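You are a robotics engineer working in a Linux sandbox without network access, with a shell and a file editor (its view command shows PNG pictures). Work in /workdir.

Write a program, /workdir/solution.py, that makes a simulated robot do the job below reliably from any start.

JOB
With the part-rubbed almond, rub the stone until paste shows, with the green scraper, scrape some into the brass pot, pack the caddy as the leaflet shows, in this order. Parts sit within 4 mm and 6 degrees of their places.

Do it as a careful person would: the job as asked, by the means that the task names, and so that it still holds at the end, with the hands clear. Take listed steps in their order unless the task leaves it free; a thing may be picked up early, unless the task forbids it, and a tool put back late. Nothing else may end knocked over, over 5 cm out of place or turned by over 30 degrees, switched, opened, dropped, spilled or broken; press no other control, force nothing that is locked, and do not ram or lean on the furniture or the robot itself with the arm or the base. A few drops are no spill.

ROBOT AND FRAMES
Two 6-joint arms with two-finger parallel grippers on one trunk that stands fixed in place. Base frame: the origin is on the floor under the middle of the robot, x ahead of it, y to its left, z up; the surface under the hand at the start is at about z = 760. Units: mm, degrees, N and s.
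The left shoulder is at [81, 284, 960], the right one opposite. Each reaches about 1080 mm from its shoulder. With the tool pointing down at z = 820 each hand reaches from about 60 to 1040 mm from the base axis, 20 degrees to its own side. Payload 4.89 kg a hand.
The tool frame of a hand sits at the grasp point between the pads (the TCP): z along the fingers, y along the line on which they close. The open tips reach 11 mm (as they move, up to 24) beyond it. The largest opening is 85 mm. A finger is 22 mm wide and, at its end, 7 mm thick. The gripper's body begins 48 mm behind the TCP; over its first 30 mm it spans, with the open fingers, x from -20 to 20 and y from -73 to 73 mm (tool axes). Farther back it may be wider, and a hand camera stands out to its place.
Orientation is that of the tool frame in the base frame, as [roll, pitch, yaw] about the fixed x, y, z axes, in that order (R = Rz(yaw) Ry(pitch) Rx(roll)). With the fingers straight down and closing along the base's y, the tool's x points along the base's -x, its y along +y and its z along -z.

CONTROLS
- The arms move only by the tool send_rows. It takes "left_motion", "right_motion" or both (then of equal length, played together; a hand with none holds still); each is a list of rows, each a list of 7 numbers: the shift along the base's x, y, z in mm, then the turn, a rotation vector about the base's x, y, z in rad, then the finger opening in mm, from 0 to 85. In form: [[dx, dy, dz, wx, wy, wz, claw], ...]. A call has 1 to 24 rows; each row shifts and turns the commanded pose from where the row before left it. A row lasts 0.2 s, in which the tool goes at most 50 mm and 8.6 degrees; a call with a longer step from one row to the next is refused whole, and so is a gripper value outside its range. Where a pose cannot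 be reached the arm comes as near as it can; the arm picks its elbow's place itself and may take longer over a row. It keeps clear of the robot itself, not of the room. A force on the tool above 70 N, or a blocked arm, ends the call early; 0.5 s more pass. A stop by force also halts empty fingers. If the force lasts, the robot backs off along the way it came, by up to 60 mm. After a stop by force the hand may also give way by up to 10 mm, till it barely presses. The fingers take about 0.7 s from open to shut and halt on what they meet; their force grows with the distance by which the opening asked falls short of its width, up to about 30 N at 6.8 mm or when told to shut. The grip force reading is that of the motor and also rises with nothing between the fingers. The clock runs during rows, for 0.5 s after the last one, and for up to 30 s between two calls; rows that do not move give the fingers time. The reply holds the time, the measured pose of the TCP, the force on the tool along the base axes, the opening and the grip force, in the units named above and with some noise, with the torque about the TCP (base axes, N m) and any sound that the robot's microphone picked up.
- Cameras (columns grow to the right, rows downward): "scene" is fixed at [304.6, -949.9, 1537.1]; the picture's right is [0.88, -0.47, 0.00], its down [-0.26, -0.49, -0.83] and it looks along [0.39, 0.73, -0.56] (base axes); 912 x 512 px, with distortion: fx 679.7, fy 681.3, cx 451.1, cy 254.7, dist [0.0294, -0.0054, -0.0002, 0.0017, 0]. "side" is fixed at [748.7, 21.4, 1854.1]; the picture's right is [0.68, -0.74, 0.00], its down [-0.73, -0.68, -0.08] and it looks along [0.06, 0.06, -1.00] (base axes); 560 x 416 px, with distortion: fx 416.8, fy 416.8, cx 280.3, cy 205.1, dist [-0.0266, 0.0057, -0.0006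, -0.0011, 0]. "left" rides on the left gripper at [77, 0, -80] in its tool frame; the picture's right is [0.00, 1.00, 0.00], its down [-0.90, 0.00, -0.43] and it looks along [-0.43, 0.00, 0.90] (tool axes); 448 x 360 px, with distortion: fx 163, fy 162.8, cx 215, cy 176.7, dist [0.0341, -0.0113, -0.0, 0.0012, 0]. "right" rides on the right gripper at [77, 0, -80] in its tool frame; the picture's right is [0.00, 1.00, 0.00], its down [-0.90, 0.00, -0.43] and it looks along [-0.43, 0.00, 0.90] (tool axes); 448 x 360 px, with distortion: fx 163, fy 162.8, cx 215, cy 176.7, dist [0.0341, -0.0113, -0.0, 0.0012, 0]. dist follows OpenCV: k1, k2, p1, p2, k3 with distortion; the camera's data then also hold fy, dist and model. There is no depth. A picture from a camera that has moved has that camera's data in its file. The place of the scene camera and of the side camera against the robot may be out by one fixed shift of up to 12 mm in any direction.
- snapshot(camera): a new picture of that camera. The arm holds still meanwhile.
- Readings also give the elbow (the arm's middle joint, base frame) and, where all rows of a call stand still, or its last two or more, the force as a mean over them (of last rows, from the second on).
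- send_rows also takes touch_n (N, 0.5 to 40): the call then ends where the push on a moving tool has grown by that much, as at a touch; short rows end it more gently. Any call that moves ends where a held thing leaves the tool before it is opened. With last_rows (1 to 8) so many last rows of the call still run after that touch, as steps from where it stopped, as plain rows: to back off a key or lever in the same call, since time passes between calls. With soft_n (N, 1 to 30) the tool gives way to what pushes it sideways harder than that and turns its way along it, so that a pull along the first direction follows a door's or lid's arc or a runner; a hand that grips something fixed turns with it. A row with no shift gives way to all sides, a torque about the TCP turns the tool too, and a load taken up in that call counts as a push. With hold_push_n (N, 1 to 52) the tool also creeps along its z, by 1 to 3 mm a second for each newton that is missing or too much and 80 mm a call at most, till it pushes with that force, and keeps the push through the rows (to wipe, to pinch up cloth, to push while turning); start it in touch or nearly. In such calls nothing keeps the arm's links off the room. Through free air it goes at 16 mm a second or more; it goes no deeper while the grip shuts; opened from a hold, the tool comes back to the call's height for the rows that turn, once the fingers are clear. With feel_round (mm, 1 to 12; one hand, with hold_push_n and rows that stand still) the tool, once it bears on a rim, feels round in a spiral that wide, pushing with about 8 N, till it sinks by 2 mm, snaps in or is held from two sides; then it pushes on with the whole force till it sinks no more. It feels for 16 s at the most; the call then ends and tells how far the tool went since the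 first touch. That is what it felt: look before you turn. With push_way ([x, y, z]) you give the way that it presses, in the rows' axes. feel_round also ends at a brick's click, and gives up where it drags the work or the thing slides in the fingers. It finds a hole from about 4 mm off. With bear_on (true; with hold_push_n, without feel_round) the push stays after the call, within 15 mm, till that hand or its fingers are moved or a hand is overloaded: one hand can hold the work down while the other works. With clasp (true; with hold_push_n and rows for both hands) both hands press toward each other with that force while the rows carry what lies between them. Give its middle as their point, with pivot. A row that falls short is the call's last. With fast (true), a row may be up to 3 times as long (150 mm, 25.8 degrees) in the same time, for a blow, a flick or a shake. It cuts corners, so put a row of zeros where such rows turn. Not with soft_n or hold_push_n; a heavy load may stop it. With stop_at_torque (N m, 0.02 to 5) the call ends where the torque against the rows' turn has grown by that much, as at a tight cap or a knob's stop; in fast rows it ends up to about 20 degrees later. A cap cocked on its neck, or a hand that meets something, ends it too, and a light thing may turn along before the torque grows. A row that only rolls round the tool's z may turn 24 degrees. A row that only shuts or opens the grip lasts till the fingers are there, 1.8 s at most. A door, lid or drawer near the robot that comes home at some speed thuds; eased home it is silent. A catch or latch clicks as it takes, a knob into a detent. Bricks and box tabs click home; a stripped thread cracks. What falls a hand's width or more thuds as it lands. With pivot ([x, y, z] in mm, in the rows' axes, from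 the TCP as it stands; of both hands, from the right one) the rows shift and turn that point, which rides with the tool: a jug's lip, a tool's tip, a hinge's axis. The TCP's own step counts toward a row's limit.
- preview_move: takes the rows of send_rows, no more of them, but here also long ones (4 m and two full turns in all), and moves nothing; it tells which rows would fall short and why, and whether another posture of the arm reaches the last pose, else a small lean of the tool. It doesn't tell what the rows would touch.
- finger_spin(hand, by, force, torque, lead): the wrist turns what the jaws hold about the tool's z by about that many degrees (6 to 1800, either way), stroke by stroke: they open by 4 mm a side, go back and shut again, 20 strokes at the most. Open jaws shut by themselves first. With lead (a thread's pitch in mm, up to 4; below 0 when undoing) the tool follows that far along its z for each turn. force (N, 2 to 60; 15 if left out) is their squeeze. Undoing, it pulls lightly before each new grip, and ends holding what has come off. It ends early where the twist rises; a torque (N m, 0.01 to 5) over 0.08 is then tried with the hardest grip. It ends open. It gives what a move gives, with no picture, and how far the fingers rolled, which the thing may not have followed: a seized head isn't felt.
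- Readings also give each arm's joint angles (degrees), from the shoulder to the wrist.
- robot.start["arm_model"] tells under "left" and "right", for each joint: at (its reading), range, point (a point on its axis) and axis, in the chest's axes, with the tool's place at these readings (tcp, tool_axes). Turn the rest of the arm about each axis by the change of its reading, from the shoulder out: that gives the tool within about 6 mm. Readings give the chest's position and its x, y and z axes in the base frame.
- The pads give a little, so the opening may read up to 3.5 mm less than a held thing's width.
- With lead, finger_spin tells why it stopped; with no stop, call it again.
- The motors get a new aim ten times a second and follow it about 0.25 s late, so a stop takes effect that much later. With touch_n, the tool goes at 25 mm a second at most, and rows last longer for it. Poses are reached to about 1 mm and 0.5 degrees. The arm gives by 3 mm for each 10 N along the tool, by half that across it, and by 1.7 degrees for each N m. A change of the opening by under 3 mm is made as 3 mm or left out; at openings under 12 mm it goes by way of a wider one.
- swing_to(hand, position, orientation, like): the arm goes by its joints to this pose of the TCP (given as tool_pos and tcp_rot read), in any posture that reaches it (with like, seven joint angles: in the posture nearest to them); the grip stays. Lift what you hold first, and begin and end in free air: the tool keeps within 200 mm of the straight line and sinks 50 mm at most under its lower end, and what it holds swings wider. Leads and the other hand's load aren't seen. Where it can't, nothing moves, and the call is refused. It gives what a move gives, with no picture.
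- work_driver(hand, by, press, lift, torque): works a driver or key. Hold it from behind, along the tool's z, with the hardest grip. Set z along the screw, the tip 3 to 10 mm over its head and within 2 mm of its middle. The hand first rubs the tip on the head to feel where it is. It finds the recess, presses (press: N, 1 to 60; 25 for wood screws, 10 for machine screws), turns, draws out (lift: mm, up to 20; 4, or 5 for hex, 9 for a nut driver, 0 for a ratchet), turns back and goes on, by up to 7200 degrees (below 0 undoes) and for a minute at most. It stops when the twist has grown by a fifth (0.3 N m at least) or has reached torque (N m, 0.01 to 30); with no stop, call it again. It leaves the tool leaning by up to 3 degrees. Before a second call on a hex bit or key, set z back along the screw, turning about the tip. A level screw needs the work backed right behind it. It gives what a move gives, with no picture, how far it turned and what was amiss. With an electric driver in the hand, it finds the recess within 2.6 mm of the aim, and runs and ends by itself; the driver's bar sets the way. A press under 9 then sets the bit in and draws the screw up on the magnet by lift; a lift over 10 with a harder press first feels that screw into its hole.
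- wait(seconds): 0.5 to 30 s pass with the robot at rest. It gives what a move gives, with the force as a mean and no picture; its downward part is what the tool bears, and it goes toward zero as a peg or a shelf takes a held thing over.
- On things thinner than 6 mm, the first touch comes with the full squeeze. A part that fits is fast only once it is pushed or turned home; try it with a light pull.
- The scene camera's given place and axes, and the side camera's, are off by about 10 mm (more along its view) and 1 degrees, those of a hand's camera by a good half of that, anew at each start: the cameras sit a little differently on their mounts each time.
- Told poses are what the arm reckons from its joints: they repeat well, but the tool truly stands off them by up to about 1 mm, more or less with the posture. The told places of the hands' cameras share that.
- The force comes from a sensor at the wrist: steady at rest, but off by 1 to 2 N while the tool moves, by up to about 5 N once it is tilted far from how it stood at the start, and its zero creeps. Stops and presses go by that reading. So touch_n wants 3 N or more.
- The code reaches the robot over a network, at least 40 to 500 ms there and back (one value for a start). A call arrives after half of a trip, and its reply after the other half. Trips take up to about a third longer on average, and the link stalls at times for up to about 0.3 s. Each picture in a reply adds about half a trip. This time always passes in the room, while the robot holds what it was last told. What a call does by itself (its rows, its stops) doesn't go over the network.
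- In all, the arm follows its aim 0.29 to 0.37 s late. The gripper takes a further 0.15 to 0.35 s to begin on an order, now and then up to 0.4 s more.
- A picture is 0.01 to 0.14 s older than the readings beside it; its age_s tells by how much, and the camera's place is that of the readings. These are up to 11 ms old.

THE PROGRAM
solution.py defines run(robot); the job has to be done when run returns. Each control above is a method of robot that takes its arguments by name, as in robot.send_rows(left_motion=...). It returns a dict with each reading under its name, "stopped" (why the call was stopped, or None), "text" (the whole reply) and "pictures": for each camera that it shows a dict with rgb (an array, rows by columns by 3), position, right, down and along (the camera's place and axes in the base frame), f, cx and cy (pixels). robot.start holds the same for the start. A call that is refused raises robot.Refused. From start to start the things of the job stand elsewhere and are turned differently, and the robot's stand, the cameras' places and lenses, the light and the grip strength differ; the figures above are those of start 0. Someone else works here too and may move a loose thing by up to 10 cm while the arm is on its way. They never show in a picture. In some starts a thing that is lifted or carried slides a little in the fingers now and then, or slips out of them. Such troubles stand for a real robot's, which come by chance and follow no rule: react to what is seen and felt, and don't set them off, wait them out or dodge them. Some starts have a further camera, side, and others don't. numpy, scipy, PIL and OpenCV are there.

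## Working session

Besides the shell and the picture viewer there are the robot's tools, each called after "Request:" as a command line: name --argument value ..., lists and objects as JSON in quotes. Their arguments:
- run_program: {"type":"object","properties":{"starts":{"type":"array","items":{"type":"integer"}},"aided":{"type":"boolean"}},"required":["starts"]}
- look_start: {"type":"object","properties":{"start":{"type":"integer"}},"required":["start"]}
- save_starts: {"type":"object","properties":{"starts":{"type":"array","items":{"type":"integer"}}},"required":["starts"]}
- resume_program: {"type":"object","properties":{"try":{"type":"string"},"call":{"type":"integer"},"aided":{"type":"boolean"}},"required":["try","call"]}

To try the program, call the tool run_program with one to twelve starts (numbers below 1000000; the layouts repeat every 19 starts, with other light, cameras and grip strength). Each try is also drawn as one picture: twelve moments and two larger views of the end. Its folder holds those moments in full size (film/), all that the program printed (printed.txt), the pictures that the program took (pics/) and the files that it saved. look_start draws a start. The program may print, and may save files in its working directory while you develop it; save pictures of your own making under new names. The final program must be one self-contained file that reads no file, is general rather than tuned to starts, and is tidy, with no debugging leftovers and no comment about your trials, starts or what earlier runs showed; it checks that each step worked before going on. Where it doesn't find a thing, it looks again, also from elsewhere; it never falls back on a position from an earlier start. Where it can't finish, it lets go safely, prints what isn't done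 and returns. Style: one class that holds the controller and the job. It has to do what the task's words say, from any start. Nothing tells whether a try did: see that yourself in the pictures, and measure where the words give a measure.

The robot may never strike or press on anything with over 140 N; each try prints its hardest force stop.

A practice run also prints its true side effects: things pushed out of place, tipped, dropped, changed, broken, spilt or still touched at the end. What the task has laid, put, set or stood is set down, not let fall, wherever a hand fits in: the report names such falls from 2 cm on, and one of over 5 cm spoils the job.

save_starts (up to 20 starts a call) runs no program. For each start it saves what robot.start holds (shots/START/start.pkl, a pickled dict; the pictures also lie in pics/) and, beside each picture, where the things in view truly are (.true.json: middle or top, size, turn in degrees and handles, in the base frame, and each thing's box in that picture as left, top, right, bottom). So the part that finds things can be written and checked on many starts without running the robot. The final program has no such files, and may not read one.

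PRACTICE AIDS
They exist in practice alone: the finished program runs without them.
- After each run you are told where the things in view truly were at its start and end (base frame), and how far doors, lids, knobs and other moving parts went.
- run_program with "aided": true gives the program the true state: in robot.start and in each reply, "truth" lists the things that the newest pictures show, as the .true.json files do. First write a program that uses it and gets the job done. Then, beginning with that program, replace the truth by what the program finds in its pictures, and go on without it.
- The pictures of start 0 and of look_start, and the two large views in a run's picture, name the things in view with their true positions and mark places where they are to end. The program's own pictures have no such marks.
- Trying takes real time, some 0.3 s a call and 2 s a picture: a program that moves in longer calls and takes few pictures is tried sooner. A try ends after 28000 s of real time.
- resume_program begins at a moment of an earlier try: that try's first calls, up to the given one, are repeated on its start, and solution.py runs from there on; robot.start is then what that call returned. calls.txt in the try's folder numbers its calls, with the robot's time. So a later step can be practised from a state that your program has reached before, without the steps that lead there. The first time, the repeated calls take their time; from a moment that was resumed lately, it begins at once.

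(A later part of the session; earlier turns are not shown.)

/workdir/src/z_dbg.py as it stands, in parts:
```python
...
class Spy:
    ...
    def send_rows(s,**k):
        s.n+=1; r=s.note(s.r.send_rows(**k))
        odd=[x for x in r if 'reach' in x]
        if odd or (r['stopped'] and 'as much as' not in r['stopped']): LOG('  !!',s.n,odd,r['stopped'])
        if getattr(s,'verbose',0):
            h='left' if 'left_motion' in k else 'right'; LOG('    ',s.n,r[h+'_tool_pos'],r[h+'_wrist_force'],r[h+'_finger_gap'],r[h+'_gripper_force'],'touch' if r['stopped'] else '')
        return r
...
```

Request:
run_program --starts '[101,103,104,107,109]' --aided true

```text
start 101: the program ran to its end; ended at 649 s after 273 calls; force stops 0; side effects: none; picture: runs/049_start101/film.png
truly, at the start (base frame, mm): part-rubbed almond middle [886.0, -241.0, 779.0], turned 152.0 degrees; rubbing stone middle [887.0, -227.0, 769.0], turned -86.0 degrees; green scraper middle [631.0, -20.0, 767.0], turned -6.0 degrees; brass pot middle [791.0, -370.0, 773.0], turned -94.0 degrees; teak caddy middle [604.0, -221.0, 769.0], turned -60.0 degrees; face-pack spatula middle [614.0, -547.0, 764.0], turned 13.0 degrees; sandalwood stick middle [644.0, 42.0, 768.0], turned -158.0 degrees; turmeric root middle [692.0, 118.0, 767.0], turned -23.0 degrees; nutmeg middle [660.0, 177.0, 769.0], turned -11.0 degrees; pot lid middle [628.0, -462.0, 773.0], turned -88.0 degrees; small steel bowl middle [795.0, -486.0, 775.0], turned -94.0 degrees; almond middle [775.0, -14.0, 764.0], turned -54.0 degrees; right table drawer middle [623.0, -534.0, 645.0], slid to 0.0 (shut 0.0, open 300.0); almond middle [790.0, 132.0, 764.0], turned 26.0 degrees; fluted steel plate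 middle [887.0, -220.0, 771.0], turned -86.0 degrees; almond middle [814.0, 48.0, 768.0], turned 101.0 degrees
truly, at the end (base frame, mm): part-rubbed almond middle [878.0, -261.0, 779.0], turned 156.0 degrees; rubbing stone middle [889.0, -228.0, 769.0], turned -85.0 degrees; green scraper middle [631.0, -20.0, 767.0], turned -6.0 degrees; brass pot middle [809.0, -374.0, 773.0], turned -100.0 degrees; teak caddy middle [604.0, -221.0, 769.0], turned -60.0 degrees; face-pack spatula middle [614.0, -547.0, 764.0], turned 13.0 degrees; sandalwood stick middle [644.0, 42.0, 768.0], turned -158.0 degrees; turmeric root middle [692.0, 118.0, 767.0], turned -23.0 degrees; nutmeg middle [660.0, 177.0, 769.0], turned -11.0 degrees; pot lid middle [628.0, -462.0, 773.0], turned -88.0 degrees; right table drawer middle [623.0, -534.0, 645.0], slid to 0.0 (shut 0.0, open 300.0); small steel bowl middle [795.0, -486.0, 775.0], turned -94.0 degrees; teaspoon middle [796.0, -616.0, 767.0], turned -8.0 degrees; lid middle [836.0, -704.0, 800.0], turned -94.0 degrees; little glass jar middle [836.0, -704.0, 781.0], turned -94.0 degrees
truly, parts that move: right table drawer slides from 0 (shut) to 300 (open) mm: 0 at the start, 0 to 0 on the way, 0 at the end; left table drawer slides from 0 (shut) to 300 (open) mm: 0 at the start, 0 to 0 on the way, 0 at the end
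trouble 54 the fingertips stand on top of the almond

start 103: the program ran to its end; ended at 665 s after 257 calls; force stops 0; side effects: none; picture: runs/049_start103/film.png
truly, at the start (base frame, mm): part-rubbed almond middle [933.0, -2.0, 779.0], turned 143.0 degrees; rubbing stone middle [937.0, 12.0, 769.0], turned -95.0 degrees; green scraper middle [657.0, 200.0, 767.0], turned 0.0 degrees; brass pot middle [809.0, -135.0, 773.0], turned -100.0 degrees; teak caddy middle [676.0, -18.0, 769.0], turned -84.0 degrees; face-pack spatula middle [683.0, -356.0, 764.0], turned -155.0 degrees; sandalwood stick middle [701.0, 253.0, 768.0], turned 10.0 degrees; turmeric root middle [731.0, 310.0, 767.0], turned -33.0 degrees; nutmeg middle [716.0, 366.0, 769.0], turned 0.0 degrees; pot lid middle [685.0, -228.0, 773.0], turned -97.0 degrees; almond middle [829.0, 337.0, 764.0], turned 29.0 degrees; almond middle [856.0, 253.0, 768.0], turned 104.0 degrees; almond middle [875.0, 265.0, 768.0], turned 79.0 degrees; wide steel bowl middle [872.0, 250.0, 776.0], turned -91.0 degrees; almond middle [820.0, 190.0, 764.0], turned -51.0 degrees; almond middle [871.0, 236.0, 768.0], turned -71.0 degrees
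truly, at the end (base frame, mm): part-rubbed almond middle [920.0, -24.0, 779.0], turned 147.0 degrees; rubbing stone middle [934.0, 10.0, 769.0], turned -95.0 degrees; green scraper middle [658.0, 200.0, 767.0], turned 0.0 degrees; brass pot middle [809.0, -135.0, 773.0], turned -100.0 degrees; teak caddy middle [676.0, -18.0, 769.0], turned -84.0 degrees; face-pack spatula middle [683.0, -356.0, 764.0], turned -155.0 degrees; sandalwood stick middle [701.0, 253.0, 768.0], turned 10.0 degrees; turmeric root middle [731.0, 310.0, 767.0], turned -33.0 degrees; nutmeg middle [716.0, 366.0, 769.0], turned 0.0 degrees; pot lid middle [685.0, -228.0, 773.0], turned -97.0 degrees

start 104: the program ran to its end; ended at 718 s after 295 calls; force stops 0; side effects: none; picture: runs/049_start104/film.png
truly, at the start (base frame, mm): part-rubbed almond middle [919.0, -46.0, 779.0], turned 133.0 degrees; rubbing stone middle [925.0, -33.0, 769.0], turned -105.0 degrees; green scraper middle [709.0, 105.0, 767.0], turned 167.0 degrees; brass pot middle [870.0, -246.0, 773.0], turned -111.0 degrees; teak caddy middle [686.0, -113.0, 769.0], turned -89.0 degrees; face-pack spatula middle [744.0, -419.0, 764.0], turned -29.0 degrees; sandalwood stick middle [700.0, 181.0, 768.0], turned 14.0 degrees; turmeric root middle [737.0, 249.0, 767.0], turned -12.0 degrees; nutmeg middle [734.0, 316.0, 769.0], turned -8.0 degrees; pot lid middle [731.0, -322.0, 773.0], turned -83.0 degrees; almond middle [830.0, 132.0, 764.0], turned -49.0 degrees; almond middle [833.0, 280.0, 764.0], turned 31.0 degrees; almond middle [864.0, 197.0, 768.0], turned 106.0 degrees; wide steel bowl middle [879.0, 194.0, 776.0], turned -89.0 degrees; almond middle [880.0, 180.0, 768.0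], turned -69.0 degrees; almond middle [882.0, 210.0, 768.0], turned 81.0 degrees
truly, at the end (base frame, mm): part-rubbed almond middle [902.0, -63.0, 779.0], turned 139.0 degrees; rubbing stone middle [924.0, -34.0, 769.0], turned -104.0 degrees; green scraper middle [709.0, 105.0, 767.0], turned 167.0 degrees; brass pot middle [884.0, -247.0, 773.0], turned -114.0 degrees; teak caddy middle [686.0, -113.0, 769.0], turned -89.0 degrees; face-pack spatula middle [744.0, -419.0, 764.0], turned -29.0 degrees; sandalwood stick middle [700.0, 181.0, 768.0], turned 14.0 degrees; turmeric root middle [737.0, 249.0, 767.0], turned -12.0 degrees; nutmeg middle [734.0, 316.0, 769.0], turned -8.0 degrees; pot lid middle [731.0, -322.0, 773.0], turned -83.0 degrees
trouble 66 the fingertips stand on top of the almond

start 107: the program ran to its end; ended at 973 s after 432 calls; force stops 1, the hardest at 70 N; side effects: none; picture: runs/049_start107/film.png
truly, at the start (base frame, mm): part-rubbed almond middle [806.0, -218.0, 779.0], turned 145.0 degrees; rubbing stone middle [809.0, -204.0, 769.0], turned -93.0 degrees; green scraper middle [518.0, 16.0, 767.0], turned 95.0 degrees; brass pot middle [716.0, -367.0, 773.0], turned -85.0 degrees; teak caddy middle [561.0, -224.0, 769.0], turned -99.0 degrees; face-pack spatula middle [527.0, -519.0, 764.0], turned 95.0 degrees; sandalwood stick middle [608.0, 44.0, 768.0], turned 6.0 degrees; turmeric root middle [605.0, 128.0, 767.0], turned -15.0 degrees; nutmeg middle [582.0, 177.0, 769.0], turned 13.0 degrees; pot lid middle [620.0, -447.0, 773.0], turned -91.0 degrees; almond middle [711.0, 151.0, 764.0], turned 28.0 degrees; almond middle [756.0, 79.0, 768.0], turned 78.0 degrees; almond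 middle [737.0, 67.0, 768.0], turned 103.0 degrees; wide steel bowl middle [753.0, 63.0, 776.0], turned -92.0 degrees; almond middle [773.0, 62.0, 768.0], turned -87.0 degrees; almond middle [752.0, 49.0, 768.0], turned -72.0 degrees
truly, at the end (base frame, mm): part-rubbed almond middle [795.0, -239.0, 779.0], turned 159.0 degrees; rubbing stone middle [813.0, -206.0, 769.0], turned -93.0 degrees; green scraper middle [517.0, 15.0, 767.0], turned 95.0 degrees; brass pot middle [716.0, -367.0, 773.0], turned -85.0 degrees; teak caddy middle [561.0, -224.0, 769.0], turned -99.0 degrees; face-pack spatula middle [527.0, -519.0, 764.0], turned 95.0 degrees; sandalwood stick middle [608.0, 44.0, 768.0], turned 6.0 degrees; turmeric root middle [605.0, 128.0, 767.0], turned -15.0 degrees; nutmeg middle [582.0, 177.0, 769.0], turned 13.0 degrees; pot lid middle [620.0, -447.0, 773.0], turned -91.0 degrees; small steel bowl middle [735.0, -466.0, 775.0], turned -92.0 degrees; teaspoon middle [741.0, -597.0, 767.0], turned -6.0 degrees; lid middle [784.0, -683.0, 800.0], turned -92.0 degrees; little glass jar middle [784.0, -683.0, 781.0], turned -92.0 degrees; sponge middle [738.0, -842.0, 776.0]; hand mirror middle [758.0, 388.0, 766.0], turned -84.0 degrees
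trouble 260 too little paste has come into the pot
trouble 427 the almond does not lie as it was left

start 109: the program ran to its end; ended at 819 s after 355 calls; force stops 1, the hardest at 70 N; side effects: none; picture: runs/049_start109/film.png
truly, at the start (base frame, mm): part-rubbed almond middle [924.0, -33.0, 779.0], turned 116.0 degrees; rubbing stone middle [934.0, -22.0, 769.0], turned -122.0 degrees; green scraper middle [645.0, 119.0, 767.0], turned 168.0 degrees; brass pot middle [808.0, -229.0, 773.0], turned -96.0 degrees; teak caddy middle [675.0, -73.0, 769.0], turned -89.0 degrees; face-pack spatula middle [703.0, -404.0, 764.0], turned 4.0 degrees; sandalwood stick middle [652.0, 184.0, 768.0], turned 178.0 degrees; turmeric root middle [688.0, 270.0, 767.0], turned 11.0 degrees; nutmeg middle [720.0, 310.0, 769.0], turned 12.0 degrees; pot lid middle [703.0, -315.0, 773.0], turned -95.0 degrees; small steel bowl middle [872.0, -322.0, 775.0], turned -88.0 degrees; teaspoon middle [886.0, -452.0, 767.0], turned -2.0 degrees; almond middle [811.0, 292.0, 764.0], turned 32.0 degrees; lid middle [933.0, -536.0, 800.0], turned -88.0 degrees; almond middle [810.0, 145.0, 764.0], turned -48.0 degrees; almond middle [843.0, 210.0, 768.0], turned 107.0 degrees
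truly, at the end (base frame, mm): part-rubbed almond middle [887.0, -90.0, 779.0], turned 174.0 degrees; rubbing stone middle [899.0, -59.0, 769.0], turned -127.0 degrees; green scraper middle [564.0, 103.0, 767.0], turned 167.0 degrees; brass pot middle [819.0, -230.0, 773.0], turned -98.0 degrees; teak caddy middle [675.0, -73.0, 769.0], turned -89.0 degrees; face-pack spatula middle [703.0, -404.0, 764.0], turned 4.0 degrees; sandalwood stick middle [652.0, 184.0, 768.0], turned 178.0 degrees; turmeric root middle [688.0, 270.0, 767.0], turned 11.0 degrees; nutmeg middle [720.0, 310.0, 769.0], turned 12.0 degrees; pot lid middle [703.0, -315.0, 773.0], turned -95.0 degrees
trouble 142 the almond does not lie as it was left
trouble 196 the fingertips stand on top of the almond
trouble 219 the fingertips stand on top of the almond
```

```bash
cd /workdir/runs && sed -n 1,48p 049_start101/log.txt | cut -c1-130; echo; grep -n -B9 -A1 "FAIL" 049_start104/log.txt | cut -c1-130;  grep -n "!!" 049_*/log.txt | grep -v "held thing" | cut -c1-220
```

```text
layout 6 40
  found 5 caddy off [ 8.6 -6. ] yaw -1.3 foot 0.0 tilt 0 
  mount left [-5.1  1.5  1.4 -0.4  0.4 -0.3] caddy off [0.3 0.1] yaw -0.4 foot 0.0 tilt 0
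  mount right [ -3.7  -2.5 -11.6  -0.   -0.1   0.9] caddy off [ 1.  -0.4] yaw -0.5 foot 0.0 tilt 0
[23 t42] rub []
  found 25 stone off [ 2.6 -0.6] yaw -86.0 foot -12.2 tilt 0 almond off [0.4 0.2] yaw -0.4 foot -0.2 tilt 0
  plan right 0 332 15 [ 884.4 -226.4]
[25 t46] steady ['right']
     27 [869.3, -174.5, 813.9] [0.3, 0.3, 0.2] 13.2 0.1 
     28 [869.6, -174.2, 800.1] [-0.9, 0.9, 0.1] 13.2 0.0 touch
     29 [869.6, -174.1, 799.9] [-0.3, 1.2, 11.3] 13.2 0.0 
   almond off [0.7 0. ] yaw -2.0 foot -0.2 tilt 0 [ 886.6 -241.3] left 40
     32 [897.3, -221.4, 807.6] [0.6, 0.3, -0.3] 12.8 0.1 
     33 [897.0, -221.1, 799.4] [0.3, 0.5, -0.1] 12.8 0.2 touch
     34 [897.8, -220.8, 816.7] [0.7, 0.4, -0.4] 12.8 0.1 
     35 [886.6, -241.2, 813.9] [0.1, 0.2, -0.6] 16.8 0.1 
     36 [886.5, -240.8, 804.5] [-0.1, 0.2, 0.2] 16.8 0.1 
     37 [886.3, -241.8, 804.3] [0.2, 0.0, 0.3] 7.5 0.0 
     38 [886.1, -241.7, 803.7] [0.0, -0.1, 0.4] 8.0 0.9 touch
     39 [889.1, -236.5, 803.6] [-0.3, -0.4, 1.3] 8.0 1.3 
     40 [889.2, -237.4, 803.0] [-0.6, -0.9, 1.7] 8.8 2.5 
     41 [888.6, -236.3, 802.4] [-1.2, -2.1, 3.6] 9.2 4.1 
     42 [888.6, -238.1, 802.5] [-1.6, -2.4, 3.7] 9.2 3.7 
     43 [888.6, -236.0, 802.2] [-1.0, -1.6, 3.6] 9.2 4.5 
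     44 [888.9, -236.2, 802.2] [-1.0, -1.8, 4.1] 9.2 4.9 
     45 [889.3, -235.8, 802.5] [-1.8, -1.3, 3.8] 9.2 4.3 
     46 [888.9, -235.8, 802.2] [0.2, 0.1, 0.0] 16.8 0.1 
     47 [888.7, -235.6, 812.6] [0.0, 0.1, -0.5] 16.8 0.1 
   almond off [1.  0.3] yaw -1.4 foot -0.2 tilt 0 [ 890.1 -236.2] left 40
     50 [890.6, -236.4, 813.1] [0.4, 0.2, -0.1] 16.8 0.0 
     51 [889.7, -236.3, 814.3] [0.0, 0.1, -0.4] 16.8 0.0 
     52 [889.5, -236.3, 804.9] [0.5, 0.3, 0.4] 16.8 0.0 
     53 [889.6, -236.2, 804.9] [0.3, -0.1, 0.0] 9.2 0.0 
     54 [889.8, -236.8, 805.4] [0.7, 0.1, 2.0] 4.0 1.7 touch
  FAIL 54 the fingertips stand on top of the almond
[60 t123] rub []
  found 62 stone off [ 2.5 -0.8] yaw -86.0 foot -12.2 tilt 0 almond off [0.3 0.4] yaw -1.2 foot -0.2 tilt 0
  plan right 0 334 15 [ 884.5 -226.2]
[62 t127] steady ['right']
     64 [869.0, -172.7, 812.8] [-1.0, 0.8, 0.4] 12.8 0.1 
     65 [868.9, -173.0, 799.8] [-0.3, 0.9, 0.5] 12.8 0.2 touch
     66 [869.1, -172.9, 799.6] [-2.9, 1.7, 10.8] 12.8 0.1 
   almond off [ 1.1 -0.1] yaw -0.1 foot -0.2 tilt 0 [ 889.9 -236.6] left 35
     69 [899.6, -216.0, 807.7] [0.2, -0.1, 0.1] 12.8 0.1 
     70 [899.9, -216.1, 799.3] [0.5, 0.5, 0.2] 12.8 0.1 touch
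     71 [900.3, -215.9, 816.9] [0.3, 0.5, -0.7] 12.8 0.2 
     72 [889.6, -235.5, 813.1] [0.5, 0.3, -0.1] 16.8 0.1 
     73 [889.7, -236.3, 814.5] [0.2, 0.1, -0.4] 16.8 0.1 

33-     57 [877.6, -69.0, 802.4] [-2.8, -2.3, 5.6] 9.2 3.2 
34-     58 [877.5, -68.9, 802.4] [-2.3, -1.4, 3.4] 9.2 3.8 
35-     59 [877.8, -69.2, 802.7] [-0.7, -0.6, -1.0] 16.8 0.1 
36-     60 [878.7, -68.1, 813.4] [0.2, -0.4, -0.8] 16.8 0.0 
37-   almond off [ 0.4 -0.5] yaw -0.0 foot -0.2 tilt 0 [878.  -69.6] left 40
38-     63 [878.0, -69.3, 814.2] [-0.1, 0.0, -0.7] 16.3 0.1 
39-     64 [878.6, -69.2, 803.8] [-0.2, -0.5, -0.1] 16.3 0.1 
40-     65 [878.1, -69.2, 804.2] [-0.3, -0.4, 0.0] 9.2 0.0 
41-     66 [877.8, -69.1, 805.0] [-2.2, -0.4, 7.1] 2.8 3.9 touch
42:  FAIL 66 the fingertips stand on top of the almond
43-  !! 67 [] stopped in row 2 (right hand): the held thing left the tool; the commanded pose is now the measured one
049_start107/log.txt:384:  !! 409 [] stopped in row 12 (right hand): the force on the tool passed its limit at 70 N (the readings are from after the stop); the commanded pose is now the measured one
049_start109/log.txt:94:  !! 119 [] stopped in row 8 (right hand): the force on the tool passed its limit at 70 N (the readings are from after the stop); the commanded pose is now the measured one
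```

```bash
cd /workdir/runs && python3 - <<'E'
import re,glob
for f in sorted(glob.glob('049_*/log.txt')):
    rows=[]
    for l in open(f):
        m=re.match(r'\s+(\d+) \[(.*?)\] \[(.*?)\] (\S+) (\S+)',l)
        if m: rows.append((int(m[1]),eval(m[2]),eval(m[3]),float(m[4]),float(m[5])))
    out=[]
    for a,b,c,d,e in zip(rows,rows[1:],rows[2:],rows[3:],rows[4:]):
        if 15.5<a[3]<17.5 and b[3]<11.5: out.append(f'{b[0]}:{b[3]}>{c[3]}'+(f'>{d[3]}>{e[3]}' if d[0]==c[0]+1 else '!'))
    print(f,' '.join(out))
E
sed -n 80,125p 049_start109/log.txt | cut -c1-110; sed -n 372,392p 049_start107/log.txt | cut -c1-110
```

```text
049_start101/log.txt 37:7.5>8.0>8.0>8.8 53:9.2>4.0! 75:9.2>7.5>8.5>9.2 92:8.0>8.0>8.0>8.5 108:9.2>9.2>9.5>8.5 121:9.2>9.5>8.5>9.5 136:8.5>8.8>8.8>9.5 153:8.8>8.8>9.2>10.0 169:8.5>8.8>8.8>9.5 186:9.2>8.0>8.5>8.8
049_start103/log.txt 48:9.2>8.4>8.4>9.2 65:8.0>8.4>8.4>9.2 82:8.4>9.2>9.2>9.6 97:8.0>8.4>8.8>9.2 112:8.8>9.2>9.6>8.4 128:9.2>8.8>8.8>9.6 143:8.0>8.4>8.4>9.2 158:8.4>8.4>8.4>9.2
049_start104/log.txt 50:8.5>8.5>8.1>8.7 65:9.2>2.8! 89:8.7>9.7>0.0>7.6 104:7.6>7.6>8.1>8.5 121:9.2>9.2>9.7>9.9 136:9.2>8.1>9.2>9.7 153:7.6>8.1>7.6>8.5 170:8.1>8.5>8.7>8.7 187:8.5>8.5>8.7>9.2 203:8.5>8.5>8.7>9.2
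049_start107/log.txt 37:8.1>8.9>8.5>9.2 52:8.1>8.5>8.9>9.2 67:8.5>8.5>8.9>9.6 84:9.2>9.2>8.9>9.6 99:9.2>9.2>9.2>8.9 114:8.1>8.5>8.5>9.2 130:8.5>8.9>8.5>9.2 145:8.9>8.9>8.9>9.2 161:9.2>9.2>8.9>9.6 276:8.9>9.2>9.2>10.0 291:9.6>5.2>8.1>9.2 307:9.2>9.2>9.2>9.2 323:8.9>8.9>9.2>7.8 339:7.8>7.8>8.1>8.5 356:9.2>9.2>9.2>9.6 371:9.2>9.2>8.9>8.9 388:7.8>7.8>8.1>8.5 405:9.2>9.2>9.2>9.2 419:7.8>7.8>7.8>8.1
049_start109/log.txt 47:7.4>8.2>8.6>9.0 64:8.6>8.6>9.4>9.4 79:8.6>8.6>9.0>9.4 96:8.6>9.0>9.4>9.8 113:7.4>8.2>8.6>9.0 130:8.6>9.0>9.0>9.0 161:9.4>8.6>9.0>9.8 178:9.0>9.0>9.4>9.8 195:9.4>6.2! 218:8.6>8.6! 241:9.4>9.4>9.4>9.0 258:8.2>8.2>8.6>9.0
     104 [870.3, -53.2, 802.0] [-0.8, 1.1, 6.0] 9.8 3.6 
     105 [870.1, -53.2, 802.1] [-0.5, 0.0, 0.5] 16.8 0.1 
     106 [869.4, -53.2, 812.4] [-0.5, 0.0, -0.3] 16.8 0.1 
   almond off [1.1 0.2] yaw -6.7 foot -0.2 tilt 0 [870.8 -54.7] left 25
     109 [870.7, -54.1, 813.9] [-0.3, 0.0, 0.2] 16.8 0.1 
     110 [871.3, -55.0, 813.4] [-0.3, 0.2, 0.4] 16.8 0.2 
     111 [870.9, -54.9, 814.2] [0.0, 0.0, -0.1] 16.8 0.1 
     112 [871.0, -54.8, 803.5] [-0.6, 0.1, -0.3] 16.8 0.1 
     113 [870.8, -54.8, 804.0] [-0.3, 0.6, 0.3] 7.4 0.1 
     114 [870.1, -55.0, 804.0] [-0.3, 0.3, 0.6] 8.2 0.1 touch
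     115 [871.3, -54.1, 803.3] [-0.2, -0.4, 2.6] 8.6 2.3 
     116 [870.5, -52.5, 803.2] [0.9, 2.1, 5.4] 9.0 2.8 
     117 [871.0, -52.7, 803.2] [1.3, 2.0, 5.0] 8.6 2.8 
     118 [869.6, -52.8, 803.6] [0.7, 1.0, 2.8] 8.6 2.0 
  !! 119 [] stopped in row 8 (right hand): the force on the tool passed its limit at 70 N (the readings are fr
     119 [866.7, -54.4, 803.7] [-1.3, -0.2, 3.3] 8.6 1.1 touch
     120 [871.1, -52.0, 803.2] [0.1, 0.8, 5.4] 8.6 2.5 
     121 [870.1, -52.8, 803.2] [0.9, 1.1, 3.8] 8.6 1.2 
     122 [869.7, -52.9, 802.6] [0.0, 0.1, 0.3] 16.0 0.0 
     123 [869.6, -53.0, 815.0] [0.3, 0.6, 0.1] 16.0 0.0 
   almond off [-0.2  0. ] yaw -5.9 foot -0.2 tilt 0 [871.9 -55.8] left 20
     126 [872.3, -55.4, 814.1] [-0.7, 0.5, 0.2] 16.0 0.1 
     127 [872.3, -55.3, 814.3] [-0.2, 0.4, 0.1] 16.0 0.1 
     128 [871.7, -56.6, 813.1] [-0.4, 0.0, 0.5] 16.0 0.0 
     129 [871.8, -56.6, 803.9] [-0.3, 0.4, 0.5] 16.0 0.0 
     130 [871.8, -56.6, 803.9] [-0.4, 0.5, 0.0] 8.6 0.1 
     131 [871.8, -56.4, 803.0] [-0.1, 0.4, 0.6] 9.0 0.8 touch
     132 [872.0, -55.6, 802.9] [0.0, -1.1, 3.2] 9.0 1.1 
     133 [871.0, -53.6, 802.8] [1.5, 1.8, 3.8] 9.0 1.1 
     134 [870.8, -52.7, 802.6] [2.3, 1.6, 4.8] 9.4 3.8 
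     135 [870.3, -51.8, 802.5] [1.7, 2.3, 4.7] 9.4 3.2 
     136 [870.9, -52.9, 802.2] [2.1, 1.6, 4.9] 9.4 2.8 
     137 [868.9, -53.9, 800.4] [0.3, -0.4, 0.7] 8.6 0.0 
     138 [870.2, -51.6, 800.9] [-0.7, -0.4, -0.1] 8.6 0.0 
     139 [871.2, -51.8, 800.8] [-0.5, 0.3, -0.2] 16.4 0.2 
     140 [870.7, -51.8, 812.2] [-0.1, 0.4, -0.3] 16.4 0.1 
  FAIL 142 the almond does not lie as it was left
[147 t356] rub []
  found 149 stone off [ 1.9 -1.7] yaw -126.0 foot -12.2 tilt 0 almond off [ 0.8 -0. ] yaw -7.6 foot -0.2 tilt 
  plan right 0 344 9 [895.1 -56.3]
[149 t361] steady ['right']
     151 [875.1, -3.3, 813.1] [0.3, -1.1, 1.3] 12.5 0.1 
     152 [876.2, -2.0, 800.8] [-0.1, -1.7, 2.7] 12.5 0.0 touch
     153 [876.1, -1.9, 800.7] [-2.1, -1.2, 12.1] 12.5 0.1 
   almond off [ 1.2 -0.4] yaw -6.1 foot -0.2 tilt 0 [882.  -71.8] left 16
     156 [888.6, -49.9, 808.1] [0.1, 0.3, 0.1] 12.5 0.0 
     396 [806.4, -210.5, 801.4] [-0.7, -2.1, 3.5] 9.6 4.9 
     397 [806.0, -210.2, 801.2] [0.0, -0.4, -0.1] 16.3 0.0 
     398 [805.3, -210.2, 812.1] [-0.1, 0.0, 0.0] 16.3 0.0 
   almond off [-1.2  2.5] yaw -10.7 foot -0.2 tilt 0 [ 807.4 -209.3] left 7
     401 [808.1, -208.8, 813.7] [0.5, 0.1, 0.7] 16.3 0.1 
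     402 [806.7, -209.4, 814.0] [0.5, 0.0, 0.2] 16.3 0.0 
     403 [808.4, -209.3, 813.6] [0.4, -0.1, -0.2] 16.3 0.0 
     404 [808.2, -209.0, 803.7] [0.0, 0.3, 1.2] 16.3 0.0 
     405 [807.9, -208.8, 804.0] [0.0, 0.5, 1.3] 9.2 0.0 
     406 [807.5, -208.7, 803.6] [0.3, 0.2, 1.0] 9.2 0.1 touch
     407 [806.6, -212.4, 802.3] [-0.1, 0.2, 0.6] 9.2 0.0 
     408 [806.5, -210.8, 801.9] [0.8, -1.3, 1.7] 9.2 0.8 
  !! 409 [] stopped in row 12 (right hand): the force on the tool passed its limit at 70 N (the readings are f
     409 [803.0, -216.1, 804.0] [0.2, -0.4, 1.8] 8.9 0.2 touch
     410 [806.2, -211.2, 804.0] [-0.6, -0.7, 0.5] 8.9 0.1 
     411 [806.2, -211.0, 804.2] [-0.4, -0.5, 1.1] 16.6 0.0 
     412 [805.9, -211.1, 816.2] [0.0, 0.7, -0.6] 16.6 0.1 
   almond off [-1.2  2.1] yaw -13.6 foot -0.2 tilt 0 [ 801.2 -208.8] left 2
     415 [801.5, -207.8, 814.8] [0.8, 0.0, 0.4] 16.6 0.0 
     416 [800.8, -209.4, 813.4] [0.2, -0.4, 0.0] 16.6 0.1 
     417 [801.8, -209.1, 813.4] [0.0, -0.3, 0.0] 16.6 0.2 
```

```bash
cd /workdir/runs && grep -E "^\s+(8[6-9]|9[0-7]) \[" 049_start104/log.txt | cut -c1-100; echo; grep -E "^\s+(29[0-6]) \[" 049_start107/log.txt| cut -c1-100; echo;  grep -E "^\s+(19[3-6]|21[1-9]) \[" 049_start109/log.txt| cut -c1-100; grep -v -E "^\s+[0-9]+ \[" 049_start107/log.txt | cut -c1-150 | sed -n 5,60p
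```

```text
     86 [878.5, -68.5, 813.7] [-0.2, -0.6, -0.1] 16.3 0.1 
     87 [878.0, -68.9, 813.9] [-0.5, -0.7, -0.4] 16.3 0.1 
     88 [878.0, -69.1, 803.7] [-0.2, -0.1, -0.5] 16.3 0.0 
     89 [877.7, -68.9, 804.0] [-0.4, 0.3, -0.2] 8.7 0.1 
     90 [877.8, -69.1, 802.1] [0.2, -0.6, 2.2] 9.7 1.0 
     91 [879.5, -68.9, 805.3] [-2.6, -0.9, 8.8] 0.0 3.6 
     92 [880.2, -66.1, 804.7] [-0.1, -0.4, 0.6] 7.6 0.4 touch
     93 [877.9, -69.9, 804.9] [-2.5, -2.9, 4.7] 8.1 1.1 
     94 [878.1, -69.5, 804.7] [-2.7, -3.0, 5.1] 8.1 1.3 
     95 [878.2, -69.1, 804.8] [-2.3, -2.1, 3.8] 8.1 1.0 
     96 [878.0, -69.0, 804.7] [-1.3, -2.0, 2.4] 8.1 0.6 
     97 [878.9, -68.3, 804.6] [-1.9, -1.7, 3.5] 8.1 1.0 

     290 [806.1, -209.8, 804.6] [0.7, 0.5, 0.4] 16.6 0.1 
     291 [805.9, -209.6, 804.5] [0.9, 0.6, -0.2] 9.6 0.1 
     292 [806.2, -208.9, 804.2] [0.8, -0.5, 1.9] 5.2 3.3 touch
     293 [805.9, -210.7, 802.7] [1.1, 2.5, 3.8] 8.1 1.6 
     294 [804.7, -212.2, 801.9] [-0.3, -1.6, 3.7] 9.2 3.8 
     295 [805.7, -211.6, 801.5] [-0.2, -1.5, 2.9] 9.2 4.5 
     296 [805.0, -211.3, 801.7] [-0.7, -1.8, 3.8] 9.6 5.2 

     193 [887.9, -61.2, 813.6] [-1.0, -0.1, 0.0] 16.8 0.0 
     194 [887.7, -61.2, 804.1] [0.2, 0.3, 0.0] 16.8 0.1 
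     195 [887.5, -61.3, 804.4] [0.1, 0.1, -0.2] 9.4 0.0 
     196 [887.9, -61.3, 805.0] [0.4, -0.3, 1.7] 6.2 0.1 touch
     211 [889.4, -38.1, 807.9] [-0.4, 0.0, -0.6] 12.1 0.0 
     212 [889.1, -38.2, 799.3] [-0.4, -0.1, 0.2] 12.1 0.0 touch
     213 [889.9, -37.5, 815.7] [-0.6, 0.1, -0.7] 12.1 0.0 
     214 [887.3, -60.1, 814.9] [-0.5, -0.1, -0.1] 16.0 0.0 
     215 [886.8, -61.4, 814.2] [-0.1, 0.0, 0.3] 16.0 0.1 
     216 [886.7, -60.4, 813.5] [-0.2, 0.4, 0.0] 16.0 0.1 
     217 [886.6, -60.5, 804.9] [-0.7, 0.4, 0.3] 16.0 0.1 
     218 [886.4, -60.6, 805.1] [-0.6, 0.3, -0.1] 8.6 0.0 
     219 [886.4, -60.7, 804.9] [0.2, 0.1, 0.0] 8.6 0.0 touch
[21 t41] rub []
  found 23 stone off [ 2.2 -0.4] yaw -93.0 foot -12.2 tilt 0 almond off [ 0.1 -0.1] yaw -2.3 foot -0.2 tilt 0
  plan right 0 327 15 [ 806.8 -203.6]
[23 t45] steady ['right']
   almond off [-0.6  0.8] yaw -4.2 foot -0.2 tilt 0 [ 805.9 -217. ] left 40
   almond off [-0.7  0.4] yaw -1.2 foot -0.2 tilt 0 [ 809.6 -213.3] left 40
   almond off [-1.1  0.6] yaw -2.0 foot -0.2 tilt 0 [ 809.3 -212.9] left 35
   almond off [-0.6  0.2] yaw -2.8 foot -0.2 tilt 0 [ 809.5 -213.5] left 30
   almond off [0.5 1.8] yaw -3.3 foot -0.2 tilt 0 [ 811.3 -212.6] left 25
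   almond off [-0.6  1.1] yaw -5.2 foot -0.2 tilt 0 [ 809.9 -212.8] left 20
   almond off [-1.3  0.8] yaw -7.5 foot -0.2 tilt 0 [ 810.2 -212.7] left 16
   almond off [-0.7  0.9] yaw -6.4 foot -0.2 tilt 0 [ 809.8 -212.9] left 11
   almond off [-1.2  1.4] yaw -8.1 foot -0.2 tilt 0 [ 809.5 -212.2] left 6
   almond off [-1.5  1.5] yaw -7.3 foot -0.2 tilt 0 [ 793.3 -235. ] left 1
[172 t403] fill_pot []
  found 175 stone off [ 3.1 -1.3] yaw -93.0 foot -12.2 tilt 0 almond off [-0.6  1.2] yaw -8.0 foot -0.2 tilt 0
  found 179 pot off [ 0.7 -0.4] yaw -85.0 foot 0.0 tilt 0 
[179 t412] pick ['scraper']
  found 181 scraper off [-1.3 -2. ] yaw -0.6 foot 0.0 tilt 0 
   still True ['scraper'] None 0.92 1.2
   take True
[187 t423] scrape ['right']
  in hand scraper off [-1.2 -1. ] yaw -0.3 foot -0.0 tilt 0
  found 191 stone off [ 3.1 -0.5] yaw -93.0 foot -12.2 tilt 0 almond off [-0.9  0.4] yaw -5.1 foot -0.2 tilt 0
[191 t432] steady ['right']
  found 210 pot off [ 1.  -0.4] yaw -85.0 foot 0.0 tilt 0 
   paste_on_blade True
[210 t477] wipe_into_pot ['right']
  in hand scraper off [-2.1  1.1] yaw 0.1 foot -1.1 tilt 1
   still False ['pot'] scraper 0.35 4.7
  found 214 pot off [ 1.3 -0.3] yaw -85.0 foot 0.0 tilt 0 
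   paste_on_blade True
[214 t483] wipe_into_pot ['right']
  in hand scraper off [-2.   1.5] yaw 0.1 foot -0.8 tilt 0
   still False ['pot'] scraper 0.38 4.2
  found 218 pot off [ 1.1 -0.6] yaw -85.0 foot 0.0 tilt 0 
   paste_on_blade True
[218 t489] wipe_into_pot ['right']
  in hand scraper off [-1.5  1. ] yaw -0.2 foot -0.7 tilt 0
   still False ['pot'] scraper 0.39 4.2
  found 222 pot off [ 1.1 -0.4] yaw -85.0 foot 0.0 tilt 0 
   paste_in_pot 0.0
[222 t495] scrape ['right']
  in hand scraper off [-1.4  1.6] yaw 0.1 foot -1.0 tilt 1
  found 224 stone off [ 3.2 -0.5] yaw -93.0 foot -12.2 tilt 0 almond off [-1.   0.2] yaw -5.8 foot -0.2 tilt 0
[224 t498] steady ['right']
  found 243 pot off [ 1.2 -0.3] yaw -85.0 foot 0.0 tilt 0 
   paste_on_blade True
[243 t543] wipe_into_pot ['right']
  in hand scraper off [-1.7  1.4] yaw 0.0 foot -1.1 tilt 1
   still False ['pot'] scraper 0.39 4.7
  found 247 pot off [ 1.5 -0.4] yaw -85.0 foot 0.0 tilt 0 
   paste_on_blade True
[247 t549] wipe_into_pot ['right']
  in hand scraper off [-2.   1.3] yaw -0.3 foot -0.5 tilt 0
   still False ['pot'] scraper 0.39 4.7
```

```bash
cd /workdir && cat > solution.py <<'E'
def run(robot):
    def g(claw,dz=0,n=1,**k):
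        r=robot.send_rows(right_motion=[[0,0,dz,0,0,0,claw]]*n,**k); return r['right_finger_gap']
    out=[]
    for i in range(24):
        g(16.5,4); out.append('%s>%s>%s'%(g(8.5),g(8.5,-1,2,touch_n=3),g(8.5,-1,2)))
    print(' '.join(out)); out=[]
    for i in range(8):
        g(0); out.append('%s>%s>%s'%(g(8.5),g(8.5,-1,2,touch_n=3),g(8.5,1,2)))
    print(' '.join(out)); out=[]
    for i in range(8):
        g(16.5); out.append('%s>%s>%s>%s'%(g(8.5),g(9.5,1),g(9.5,-1),g(9.5)))
    print(' '.join(out))
    raise SystemExit
E
```

```text
(no output)
```

Request:
run_program --starts '[104]' --aided true

```text
start 104: the program ran to its end; ended at 210 s after 168 calls; force stops 0; side effects: none; picture: runs/050_start104/film.png
truly, at the start (base frame, mm): part-rubbed almond middle [919.0, -46.0, 779.0], turned 133.0 degrees; rubbing stone middle [925.0, -33.0, 769.0], turned -105.0 degrees; green scraper middle [709.0, 105.0, 767.0], turned 167.0 degrees; brass pot middle [870.0, -246.0, 773.0], turned -111.0 degrees; teak caddy middle [686.0, -113.0, 769.0], turned -89.0 degrees; face-pack spatula middle [744.0, -419.0, 764.0], turned -29.0 degrees; sandalwood stick middle [700.0, 181.0, 768.0], turned 14.0 degrees; turmeric root middle [737.0, 249.0, 767.0], turned -12.0 degrees; nutmeg middle [734.0, 316.0, 769.0], turned -8.0 degrees; pot lid middle [731.0, -322.0, 773.0], turned -83.0 degrees; almond middle [830.0, 132.0, 764.0], turned -49.0 degrees; almond middle [833.0, 280.0, 764.0], turned 31.0 degrees; almond middle [864.0, 197.0, 768.0], turned 106.0 degrees; wide steel bowl middle [879.0, 194.0, 776.0], turned -89.0 degrees; almond middle [880.0, 180.0, 768.0], turned -69.0 degrees; almond middle [882.0, 210.0, 768.0],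 turned 81.0 degrees
truly, at the end (base frame, mm): part-rubbed almond middle [919.0, -46.0, 779.0], turned 133.0 degrees; rubbing stone middle [925.0, -33.0, 769.0], turned -105.0 degrees; green scraper middle [709.0, 105.0, 767.0], turned 167.0 degrees; brass pot middle [870.0, -246.0, 773.0], turned -111.0 degrees; teak caddy middle [686.0, -113.0, 769.0], turned -89.0 degrees; face-pack spatula middle [744.0, -419.0, 764.0], turned -29.0 degrees; sandalwood stick middle [700.0, 181.0, 768.0], turned 14.0 degrees; turmeric root middle [737.0, 249.0, 767.0], turned -12.0 degrees; nutmeg middle [734.0, 316.0, 769.0], turned -8.0 degrees; pot lid middle [731.0, -322.0, 773.0], turned -83.0 degrees; almond middle [830.0, 132.0, 764.0], turned -49.0 degrees; almond middle [833.0, 280.0, 764.0], turned 31.0 degrees; almond middle [864.0, 197.0, 768.0], turned 106.0 degrees; wide steel bowl middle [879.0, 194.0, 776.0], turned -89.0 degrees; almond middle [880.0, 180.0, 768.0], turned -69.0 degrees; almond middle [882.0, 210.0, 768.0], turned 81.0 degrees
7.6>7.6>7.6 9.7>9.7>9.7 8.7>8.7>8.7 8.1>8.1>8.1 8.1>8.1>8.1 8.5>8.5>8.5 8.7>8.7>8.7 8.1>8.1>8.1 8.1>8.1>8.1 8.1>8.1>8.1 8.1>8.1>8.1 8.5>8.5>8.5 9.2>9.2>9.2 8.5>8.5>8.5 8.5>8.5>8.5 9.2>9.2>9.2 8.5>8.5>8.5 8.5>8.5>8.5 9.2>9.2>9.2 8.5>8.5>8.5 9.2>9.2>9.2 8.7>8.7>8.7 9.7>9.7>9.7 8.7>8.7>8.7
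8.1>8.1>8.1 8.1>8.1>8.1 8.1>8.1>8.1 8.1>8.1>8.1 8.1>8.1>8.1 8.1>8.1>8.1 8.1>8.1>8.1 8.1>8.1>8.1
8.1>8.1>8.1>8.1 8.1>8.1>8.1>8.1 8.1>8.1>8.1>8.1 8.1>8.1>8.1>8.1 8.1>8.1>8.1>8.1 8.5>8.5>8.5>8.5 8.7>8.7>8.7>8.7 8.1>8.1>8.1>8.1
```

```bash
cd /workdir/runs && grep -l "passed its limit" */log.txt */printed.txt 2>/dev/null | tr '\n' ' '; echo; grep -h -B3 -A2 "passed its limit" 03[5-9]*/log.txt 04[0-7]*/log.txt | cut -c1-100 | head -70; sed -n 117,121p 049_start109/calls.txt; ls 049_start109 | grep -v pkl; ls ../exp*.py ../e??.py | xargs head -3 | cut -c1-160 | head -70
```

```text
046_start39/log.txt 049_start107/log.txt 049_start109/log.txt 032_start17/printed.txt 035_start12/printed.txt 035_start15/printed.txt 035_start17/printed.txt 
     48 [927.0, 62.4, 805.8] [0.3, -0.1, 0.4] 8.8 0.0 
     49 [927.2, 61.7, 804.2] [-0.1, 0.5, 0.7] 8.8 0.1 touch
     50 [929.8, 67.4, 803.7] [-0.5, -0.3, 1.6] 9.2 0.5 
  !! 51 [] stopped in row 9 (left hand): the force on the tool passed its limit at 70 N (the reading
     51 [931.5, 72.5, 805.4] [-0.2, 0.0, 1.1] 7.6 0.2 touch
     52 [926.4, 67.4, 805.8] [-0.1, 0.2, 0.3] 7.6 0.0 
117 286.7 s send_rows
118 292.2 s send_rows
119 294.4 s send_rows
120 299.9 s send_rows
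121 300.8 s send_rows
calls.txt
film
film.png
log.txt
pics
printed.txt
solution.py
==> ../e17.py <==
def tilted(yaw,out,th):
    ax=np.array([np.sin(np.radians(out)),-np.cos(np.radians(out)),0])
    return Rot.from_rotvec(ax*np.radians(th)).as_matrix()@down(yaw)

==> ../e18.py <==
def run(robot):
    b=B(robot); h='right'; T=b.truth
    a,yaw,_=al(b); home=a.copy(); gap={789:9,806:10}[int(a[0])]

==> ../e19.py <==
def run(robot):
    b=B(robot); h='right'; T=b.truth
    a,yaw,_=al(b); home=a.copy(); gap=10; yaw=(yaw+90)%180-90

==> ../e20.py <==
def run(robot):
    b=B(robot); h='right'; T=b.truth
    b.move('left',[450,450,1050],down(0))

==> ../exp1.py <==
def run(robot):
    b=B(robot); T=b.truth
    def at(n,dz,dx=0,dy=0): return np.array(T[n]['centre'])+[dx,dy,dz]

==> ../exp10.py <==
A='part-rubbed almond'; S='rubbing stone'; G='green scraper'; PO='brass pot'
def zf(b,h,n=A):
    r=b.last; f=r[h+'_wrist_force']

==> ../exp11.py <==
A='part-rubbed almond'; S='rubbing stone'; G='green scraper'; PO='brass pot'
def zf(b,h,n=A):
    r=b.last; f=r[h+'_wrist_force']

==> ../exp12.py <==
A='part-rubbed almond'; S='rubbing stone'; G='green scraper'; PO='brass pot'
def zf(b,h,n=A):
    r=b.last; f=r[h+'_wrist_force']

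==> ../exp13.py <==
A='part-rubbed almond'; S='rubbing stone'; G='green scraper'; PO='brass pot'
def zf(b,h,n=A):
    r=b.last; f=r[h+'_wrist_force']

==> ../exp14.py <==
A='part-rubbed almond'; S='rubbing stone'; G='green scraper'; PO='brass pot'
def zf(b,h,n=A):
    r=b.last; f=r[h+'_wrist_force']

==> ../exp15.py <==
A='part-rubbed almond'; S='rubbing stone'; G='green scraper'; PO='brass pot'
def zf(b,h,n=A):
    r=b.last; f=r[h+'_wrist_force']

==> ../exp16.py <==
A='part-rubbed almond'; S='rubbing stone'; G='green scraper'; PO='brass pot'
def zf(b,h,n=A):
    r=b.last; f=r[h+'_wrist_force']

==> ../exp2.py <==
A='part-rubbed almond'; S='rubbing stone'
def circ(b,h,rad,F,n=8,turns=3):
    ang=np.arange(n*turns+1)*2*np.pi/n

==> ../exp3.py <==
A='part-rubbed almond'; S='rubbing stone'
def circ(b,h,rad,F,n=8,turns=3):
    ang=np.arange(n*turns+1)*2*np.pi/n
grep: 03[5-9]*/log.txt: No such file or directory
```

```bash
cd /workdir/runs && grep -h -B2 -A1 "passed its limit" 032_start17/printed.txt 035_start1[257]/printed.txt | cut -c1-150 | head -50; cat ../exp2.py | head -30; for r in 002 003 004; do for d in ${r}_*; do echo == $d; head -c 900 $d/printed.txt; done; done 2>/dev/null | cut -c1-220
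```

```text
T th 0 ph 3 off 0 pre 3.3 x0 0.3 y0 -0.6 | gap 11.7 tilt 1 rise -0.2 rel [ 1.  0. 21.] prot -0.2 gap 11.7 tilt 1 | left [ 791. -193.  779.] 149.0 0
T th 20 ph 4 off 11 pre 1.5 x0 9.5 y0 -0.1 | gap 0.0 tilt 1 rise 4.6 rel [ 6. -0. 27.] | left [ 795. -195.  779.] 151.0 0
STOP stopped in row 1 (right hand): the force on the tool passed its limit at 70 N (the reading
T th 20 ph 2 off 11 pre 2.9 x0 9.0 y0 -0.3 | gap 0.0 tilt 1 rise 5.1 rel [ 5.  1. 28.] | left [ 800. -196.  779.] 152.0 0
--
== y 7 5.5 [808.6, -222.2, 805.4] F[0.3, -0.2, -0.4] g5.2 0.1 rel[  0.   0. -26.] y135.0 t0 st[810.0, -205.0]
   [-0. -1. 26.] [808.6, -223.7, 805.2] F[-2.2, -2.5, 3.6] g5.2 1.5 rel[ -1.  -1. -26.] y138.0 t0 st[810.0, -205.0]
STOP stopped in row 15 (right hand): the force on the tool passed its limit at 70 N (the readin
   [-23.   3.  26.] [811.9, -220.7, 805.1] F[0.1, -0.3, -1.0] g5.2 0.1 rel[ 18. -14. -26.] y-129.0 t0 st[810.0, -205.0]
--
== y 4 3 [853.1, -50.9, 805.8] F[0.0, 0.0, -0.2] g3.2 0.1 rel[ -0.  -0. -27.] y141.0 t0 st[858.0, -37.0]
   [ 0. -1. 27.] [852.9, -52.4, 805.9] F[-0.9, -2.1, 4.6] g3.6 1.1 rel[ -1.  -1. -27.] y136.0 t0 st[858.0, -37.0]
STOP stopped in row 8 (right hand): the force on the tool passed its limit at 70 N (the reading
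   [ 0.  1. 27.] [853.6, -50.8, 805.8] F[-0.2, -0.8, 2.2] g3.2 0.2 rel[  0.   1. -27.] y130.0 t0 st[858.0, -37.0]
STOP stopped in row 20 (right hand): the force on the tool passed its limit at 70 N (the readin
   [-9. 27. 29.] [858.0, -46.6, 807.9] F[-0.2, 0.0, -0.1] g3.2 0.2 rel[ 24.  16. -29.] y90.0 t0 st[858.0, -37.0]
STOP stopped in row 7 (right hand): the force on the tool passed its limit at 90 N (the reading
== y 7 3 [872.7, -35.6, 861.2] F[-0.8, -0.7, -0.4] g2.3 0.1 rel[  9.   5. -82.] y89.0 t0 st[858.0, -37.0]
--
   [-1. -1. 26.] [805.5, -225.3, 804.9] F[-2.6, -2.1, 4.7] g4.3 1.5 rel[ -0.  -2. -26.] y108.0 t0 st[792.0, -188.0]
   [-5. -2. 26.] [805.5, -225.3, 804.8] F[-4.7, -2.0, 8.0] g4.3 1.6 rel[  0.  -6. -26.] y123.0 t0 st[792.0, -188.0]
STOP stopped in row 24 (right hand): the force on the tool passed its limit at 70 N (the readin
   [-7. -1. 26.] [798.8, -228.3, 805.1] F[-0.2, -0.1, 1.5] g3.5 0.0 rel[  2.  -7. -26.] y120.0 t4 st[792.0, -188.0]
A='part-rubbed almond'; S='rubbing stone'
def circ(b,h,rad,F,n=8,turns=3):
    ang=np.arange(n*turns+1)*2*np.pi/n
    P=np.c_[rad*np.cos(ang),rad*np.sin(ang)]
    return b.rows(h,[list(d)+[0,0,0,0,b.claw[h]] for d in np.diff(P,axis=0)],hold_push_n=F)
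def trial(b,h,along,clear,claw,F=4):
    T=b.truth; print('=== along',along,'clear',clear,'claw',claw)
    b.snap(h); b.t(A,S)
    a=np.array(T[A]['centre']); st=np.array(T[S]['centre'])
    yaw=(T[A]['yaw']+(90 if along else 0)+90)%180-90
    R=down(yaw)
    b.move(h,[a[0],a[1],812],R,32 if along else 20)
    b.move(h,[a[0],a[1],802],R)
    r=b.move(h,[a[0],a[1],790],R,touch_n=3,step=1); b.show(h,'touch')
    z=b.pose(h)[0][2]
    b.move(h,[a[0],a[1],z+clear],R); b.show(h,'at')
    r=b.grip(h,claw); b.show(h,'grip'); b.t(A)
    b.move(h,[a[0],a[1],z+10]); b.show(h,'lift'); b.snap(h,'lift'); b.t(A)
    if b.last[h+'_finger_gap']>3:
        b.move(h,[st[0]+12,st[1],z+5]); 
        b.move(h,[st[0]+12,st[1],z-5],touch_n=3,step=1); b.show(h,'touch')
        b.rows(h,[[0]*6+[claw]]*15,hold_push_n=F); b.show(h,'push'); b.t(A)
        for k in range(2):
            circ(b,h,12,F); b.show(h,'rub'); b.t(A)
        b.snap(h,'rub'); b.t(A,S)
        b.move(h,[st[0],st[1]-10,z+2])
    b.grip(h,34)
    b.move(h,[st[0]+25,st[1],820])
def run(robot):
    b=B(robot); h='right'
== 002_start0
clock: 2.6
left_tool_pos: [748.0, 240.7, 867.3]
left_tcp_rot: [179.9, -0.1, 179.9]
left_wrist_force: [0.1, -0.6, 0.1]
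left_torque: [0.06, 0.02, -0.01]
left_finger_gap: 85.1
left_gripper_force: 0.0
left_joint angles: [3.8, 37.0, 0.0, 81.9, 118.8, 90.1, 3.7]
left_elbow: [315.0, 395.9, 1299.0]
right_tool_pos: [621.6, -144.9, 1085.4]
right_tcp_rot: [-180.0, 0.0, -180.0]
right_wrist_force: [0.0, -0.2, 0.1]
right_torque: [0.01, 0.0, -0.01]
right_finger_gap: 85.1
right_gripper_force: 0.0
right_joint angles: [13.7, 16.6, 0.0, 79.3, 95.9, 90.0, 13.7]
right_elbow: [176.1, -384.0, 1366.9]
left joints allow a turn about the tool's z of: [170.0, -170.0]
chest position: [-0.2, -0.1, 960.0]
chest axes: [[1.0, -0.0001, 0.0], [0.0001, 1.0, 0.0001], [0.0, -0.0001, 1.0]]
dict_keys([])
Traceback (most recent call last):
clock: 2.6
left_tool_pos: [747.8, 241.1, 866.7]
left_tcp_rot: [179.9, -0.1, 179.9]
left_wrist_force: [0.2, -0.3, -0.3]
left_torque: [0.03, 0.04, 0.0]
left_finger_gap: 85.1
left_gripper_force: 0.0
left_joint angles: [3.7, 37.0, 0.0, 82.0, 118.9, 90.1, 3.6]
left_elbow: [315.0, 395.9, 1299.0]
right_tool_pos: [621.6, -144.9, 1085.4]
right_tcp_rot: [-180.0, 0.0, -180.0]
right_wrist_force: [-0.3, -0.1, 0.0]
right_torque: [-0.01, -0.04, 0.0]
right_finger_gap: 85.1
right_gripper_force: 0.0
right_joint angles: [13.7, 16.6, 0.0, 79.3, 95.9, 90.0, 13.7]
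right_elbow: [176.1, -384.0, 1366.9]
left joints allow a turn about the tool's z of: [170.0, -170.0]
chest position: [-0.2, -0.1, 960.0]
chest axes: [[1.0, -0.0001, 0.0], [0.0001, 1.0, 0.0001], [0.0, -0.0001, 1.0]]
dict_keys([])
 41.2 [1026.8, -60.3, 946.7] [180.0, 36.1, 179.9] F [2.3, 0.2, 0.8] T [-0.03, 0.35, -0.01] gap 85.1 0.0 None
 42.7 [1039.5== 004_start17
STOP stopped in row 11 (right hand): the force on the tool changed by as much as was asked; the commanded pose now lies on the row's line, as far along as the tool got
clock: 10.4
left_tool_pos: [547.7, 118.4, 1063.5]
left_tcp_rot: [179.9, 0.0, -179.9]
left_wrist_force: [0.5, -0.3, 0.3]
left_torque: [0.04, 0.06, 0.0]
left_finger_gap: 85.0
left_gripper_force: 0.3
left_joint angles: [18.2, 9.9, 0.0, 90.9, 100.7, 90.0, 18.4]
left_elbow: [127.1, 390.9, 1379.0]
right_tool_pos: [791.2, -168.4, 799.3]
right_tcp_rot: [179.9, 0.0, 148.9]
right_wrist_force: [0.3, 0.4, 0.8]
right_torque: [-0.06, 0.02, 0.0]
right_finger_gap: 12.1
right_gripper_force: 0.0
right_joint angles: [9.0, 49.2, 0.0, 70.8, 120.1, 90.0, 40.1]
right_elbow: [376.8, -363.0, 1237.1]
right joints allow a turn about the tool's z of: [130.0, -210.0]
chest position: [-0.1, 0.1, 960.2]
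chest axes: [[1.0, 0.0, 0.0], [0.0, 1.0, 0.0], [0.
```

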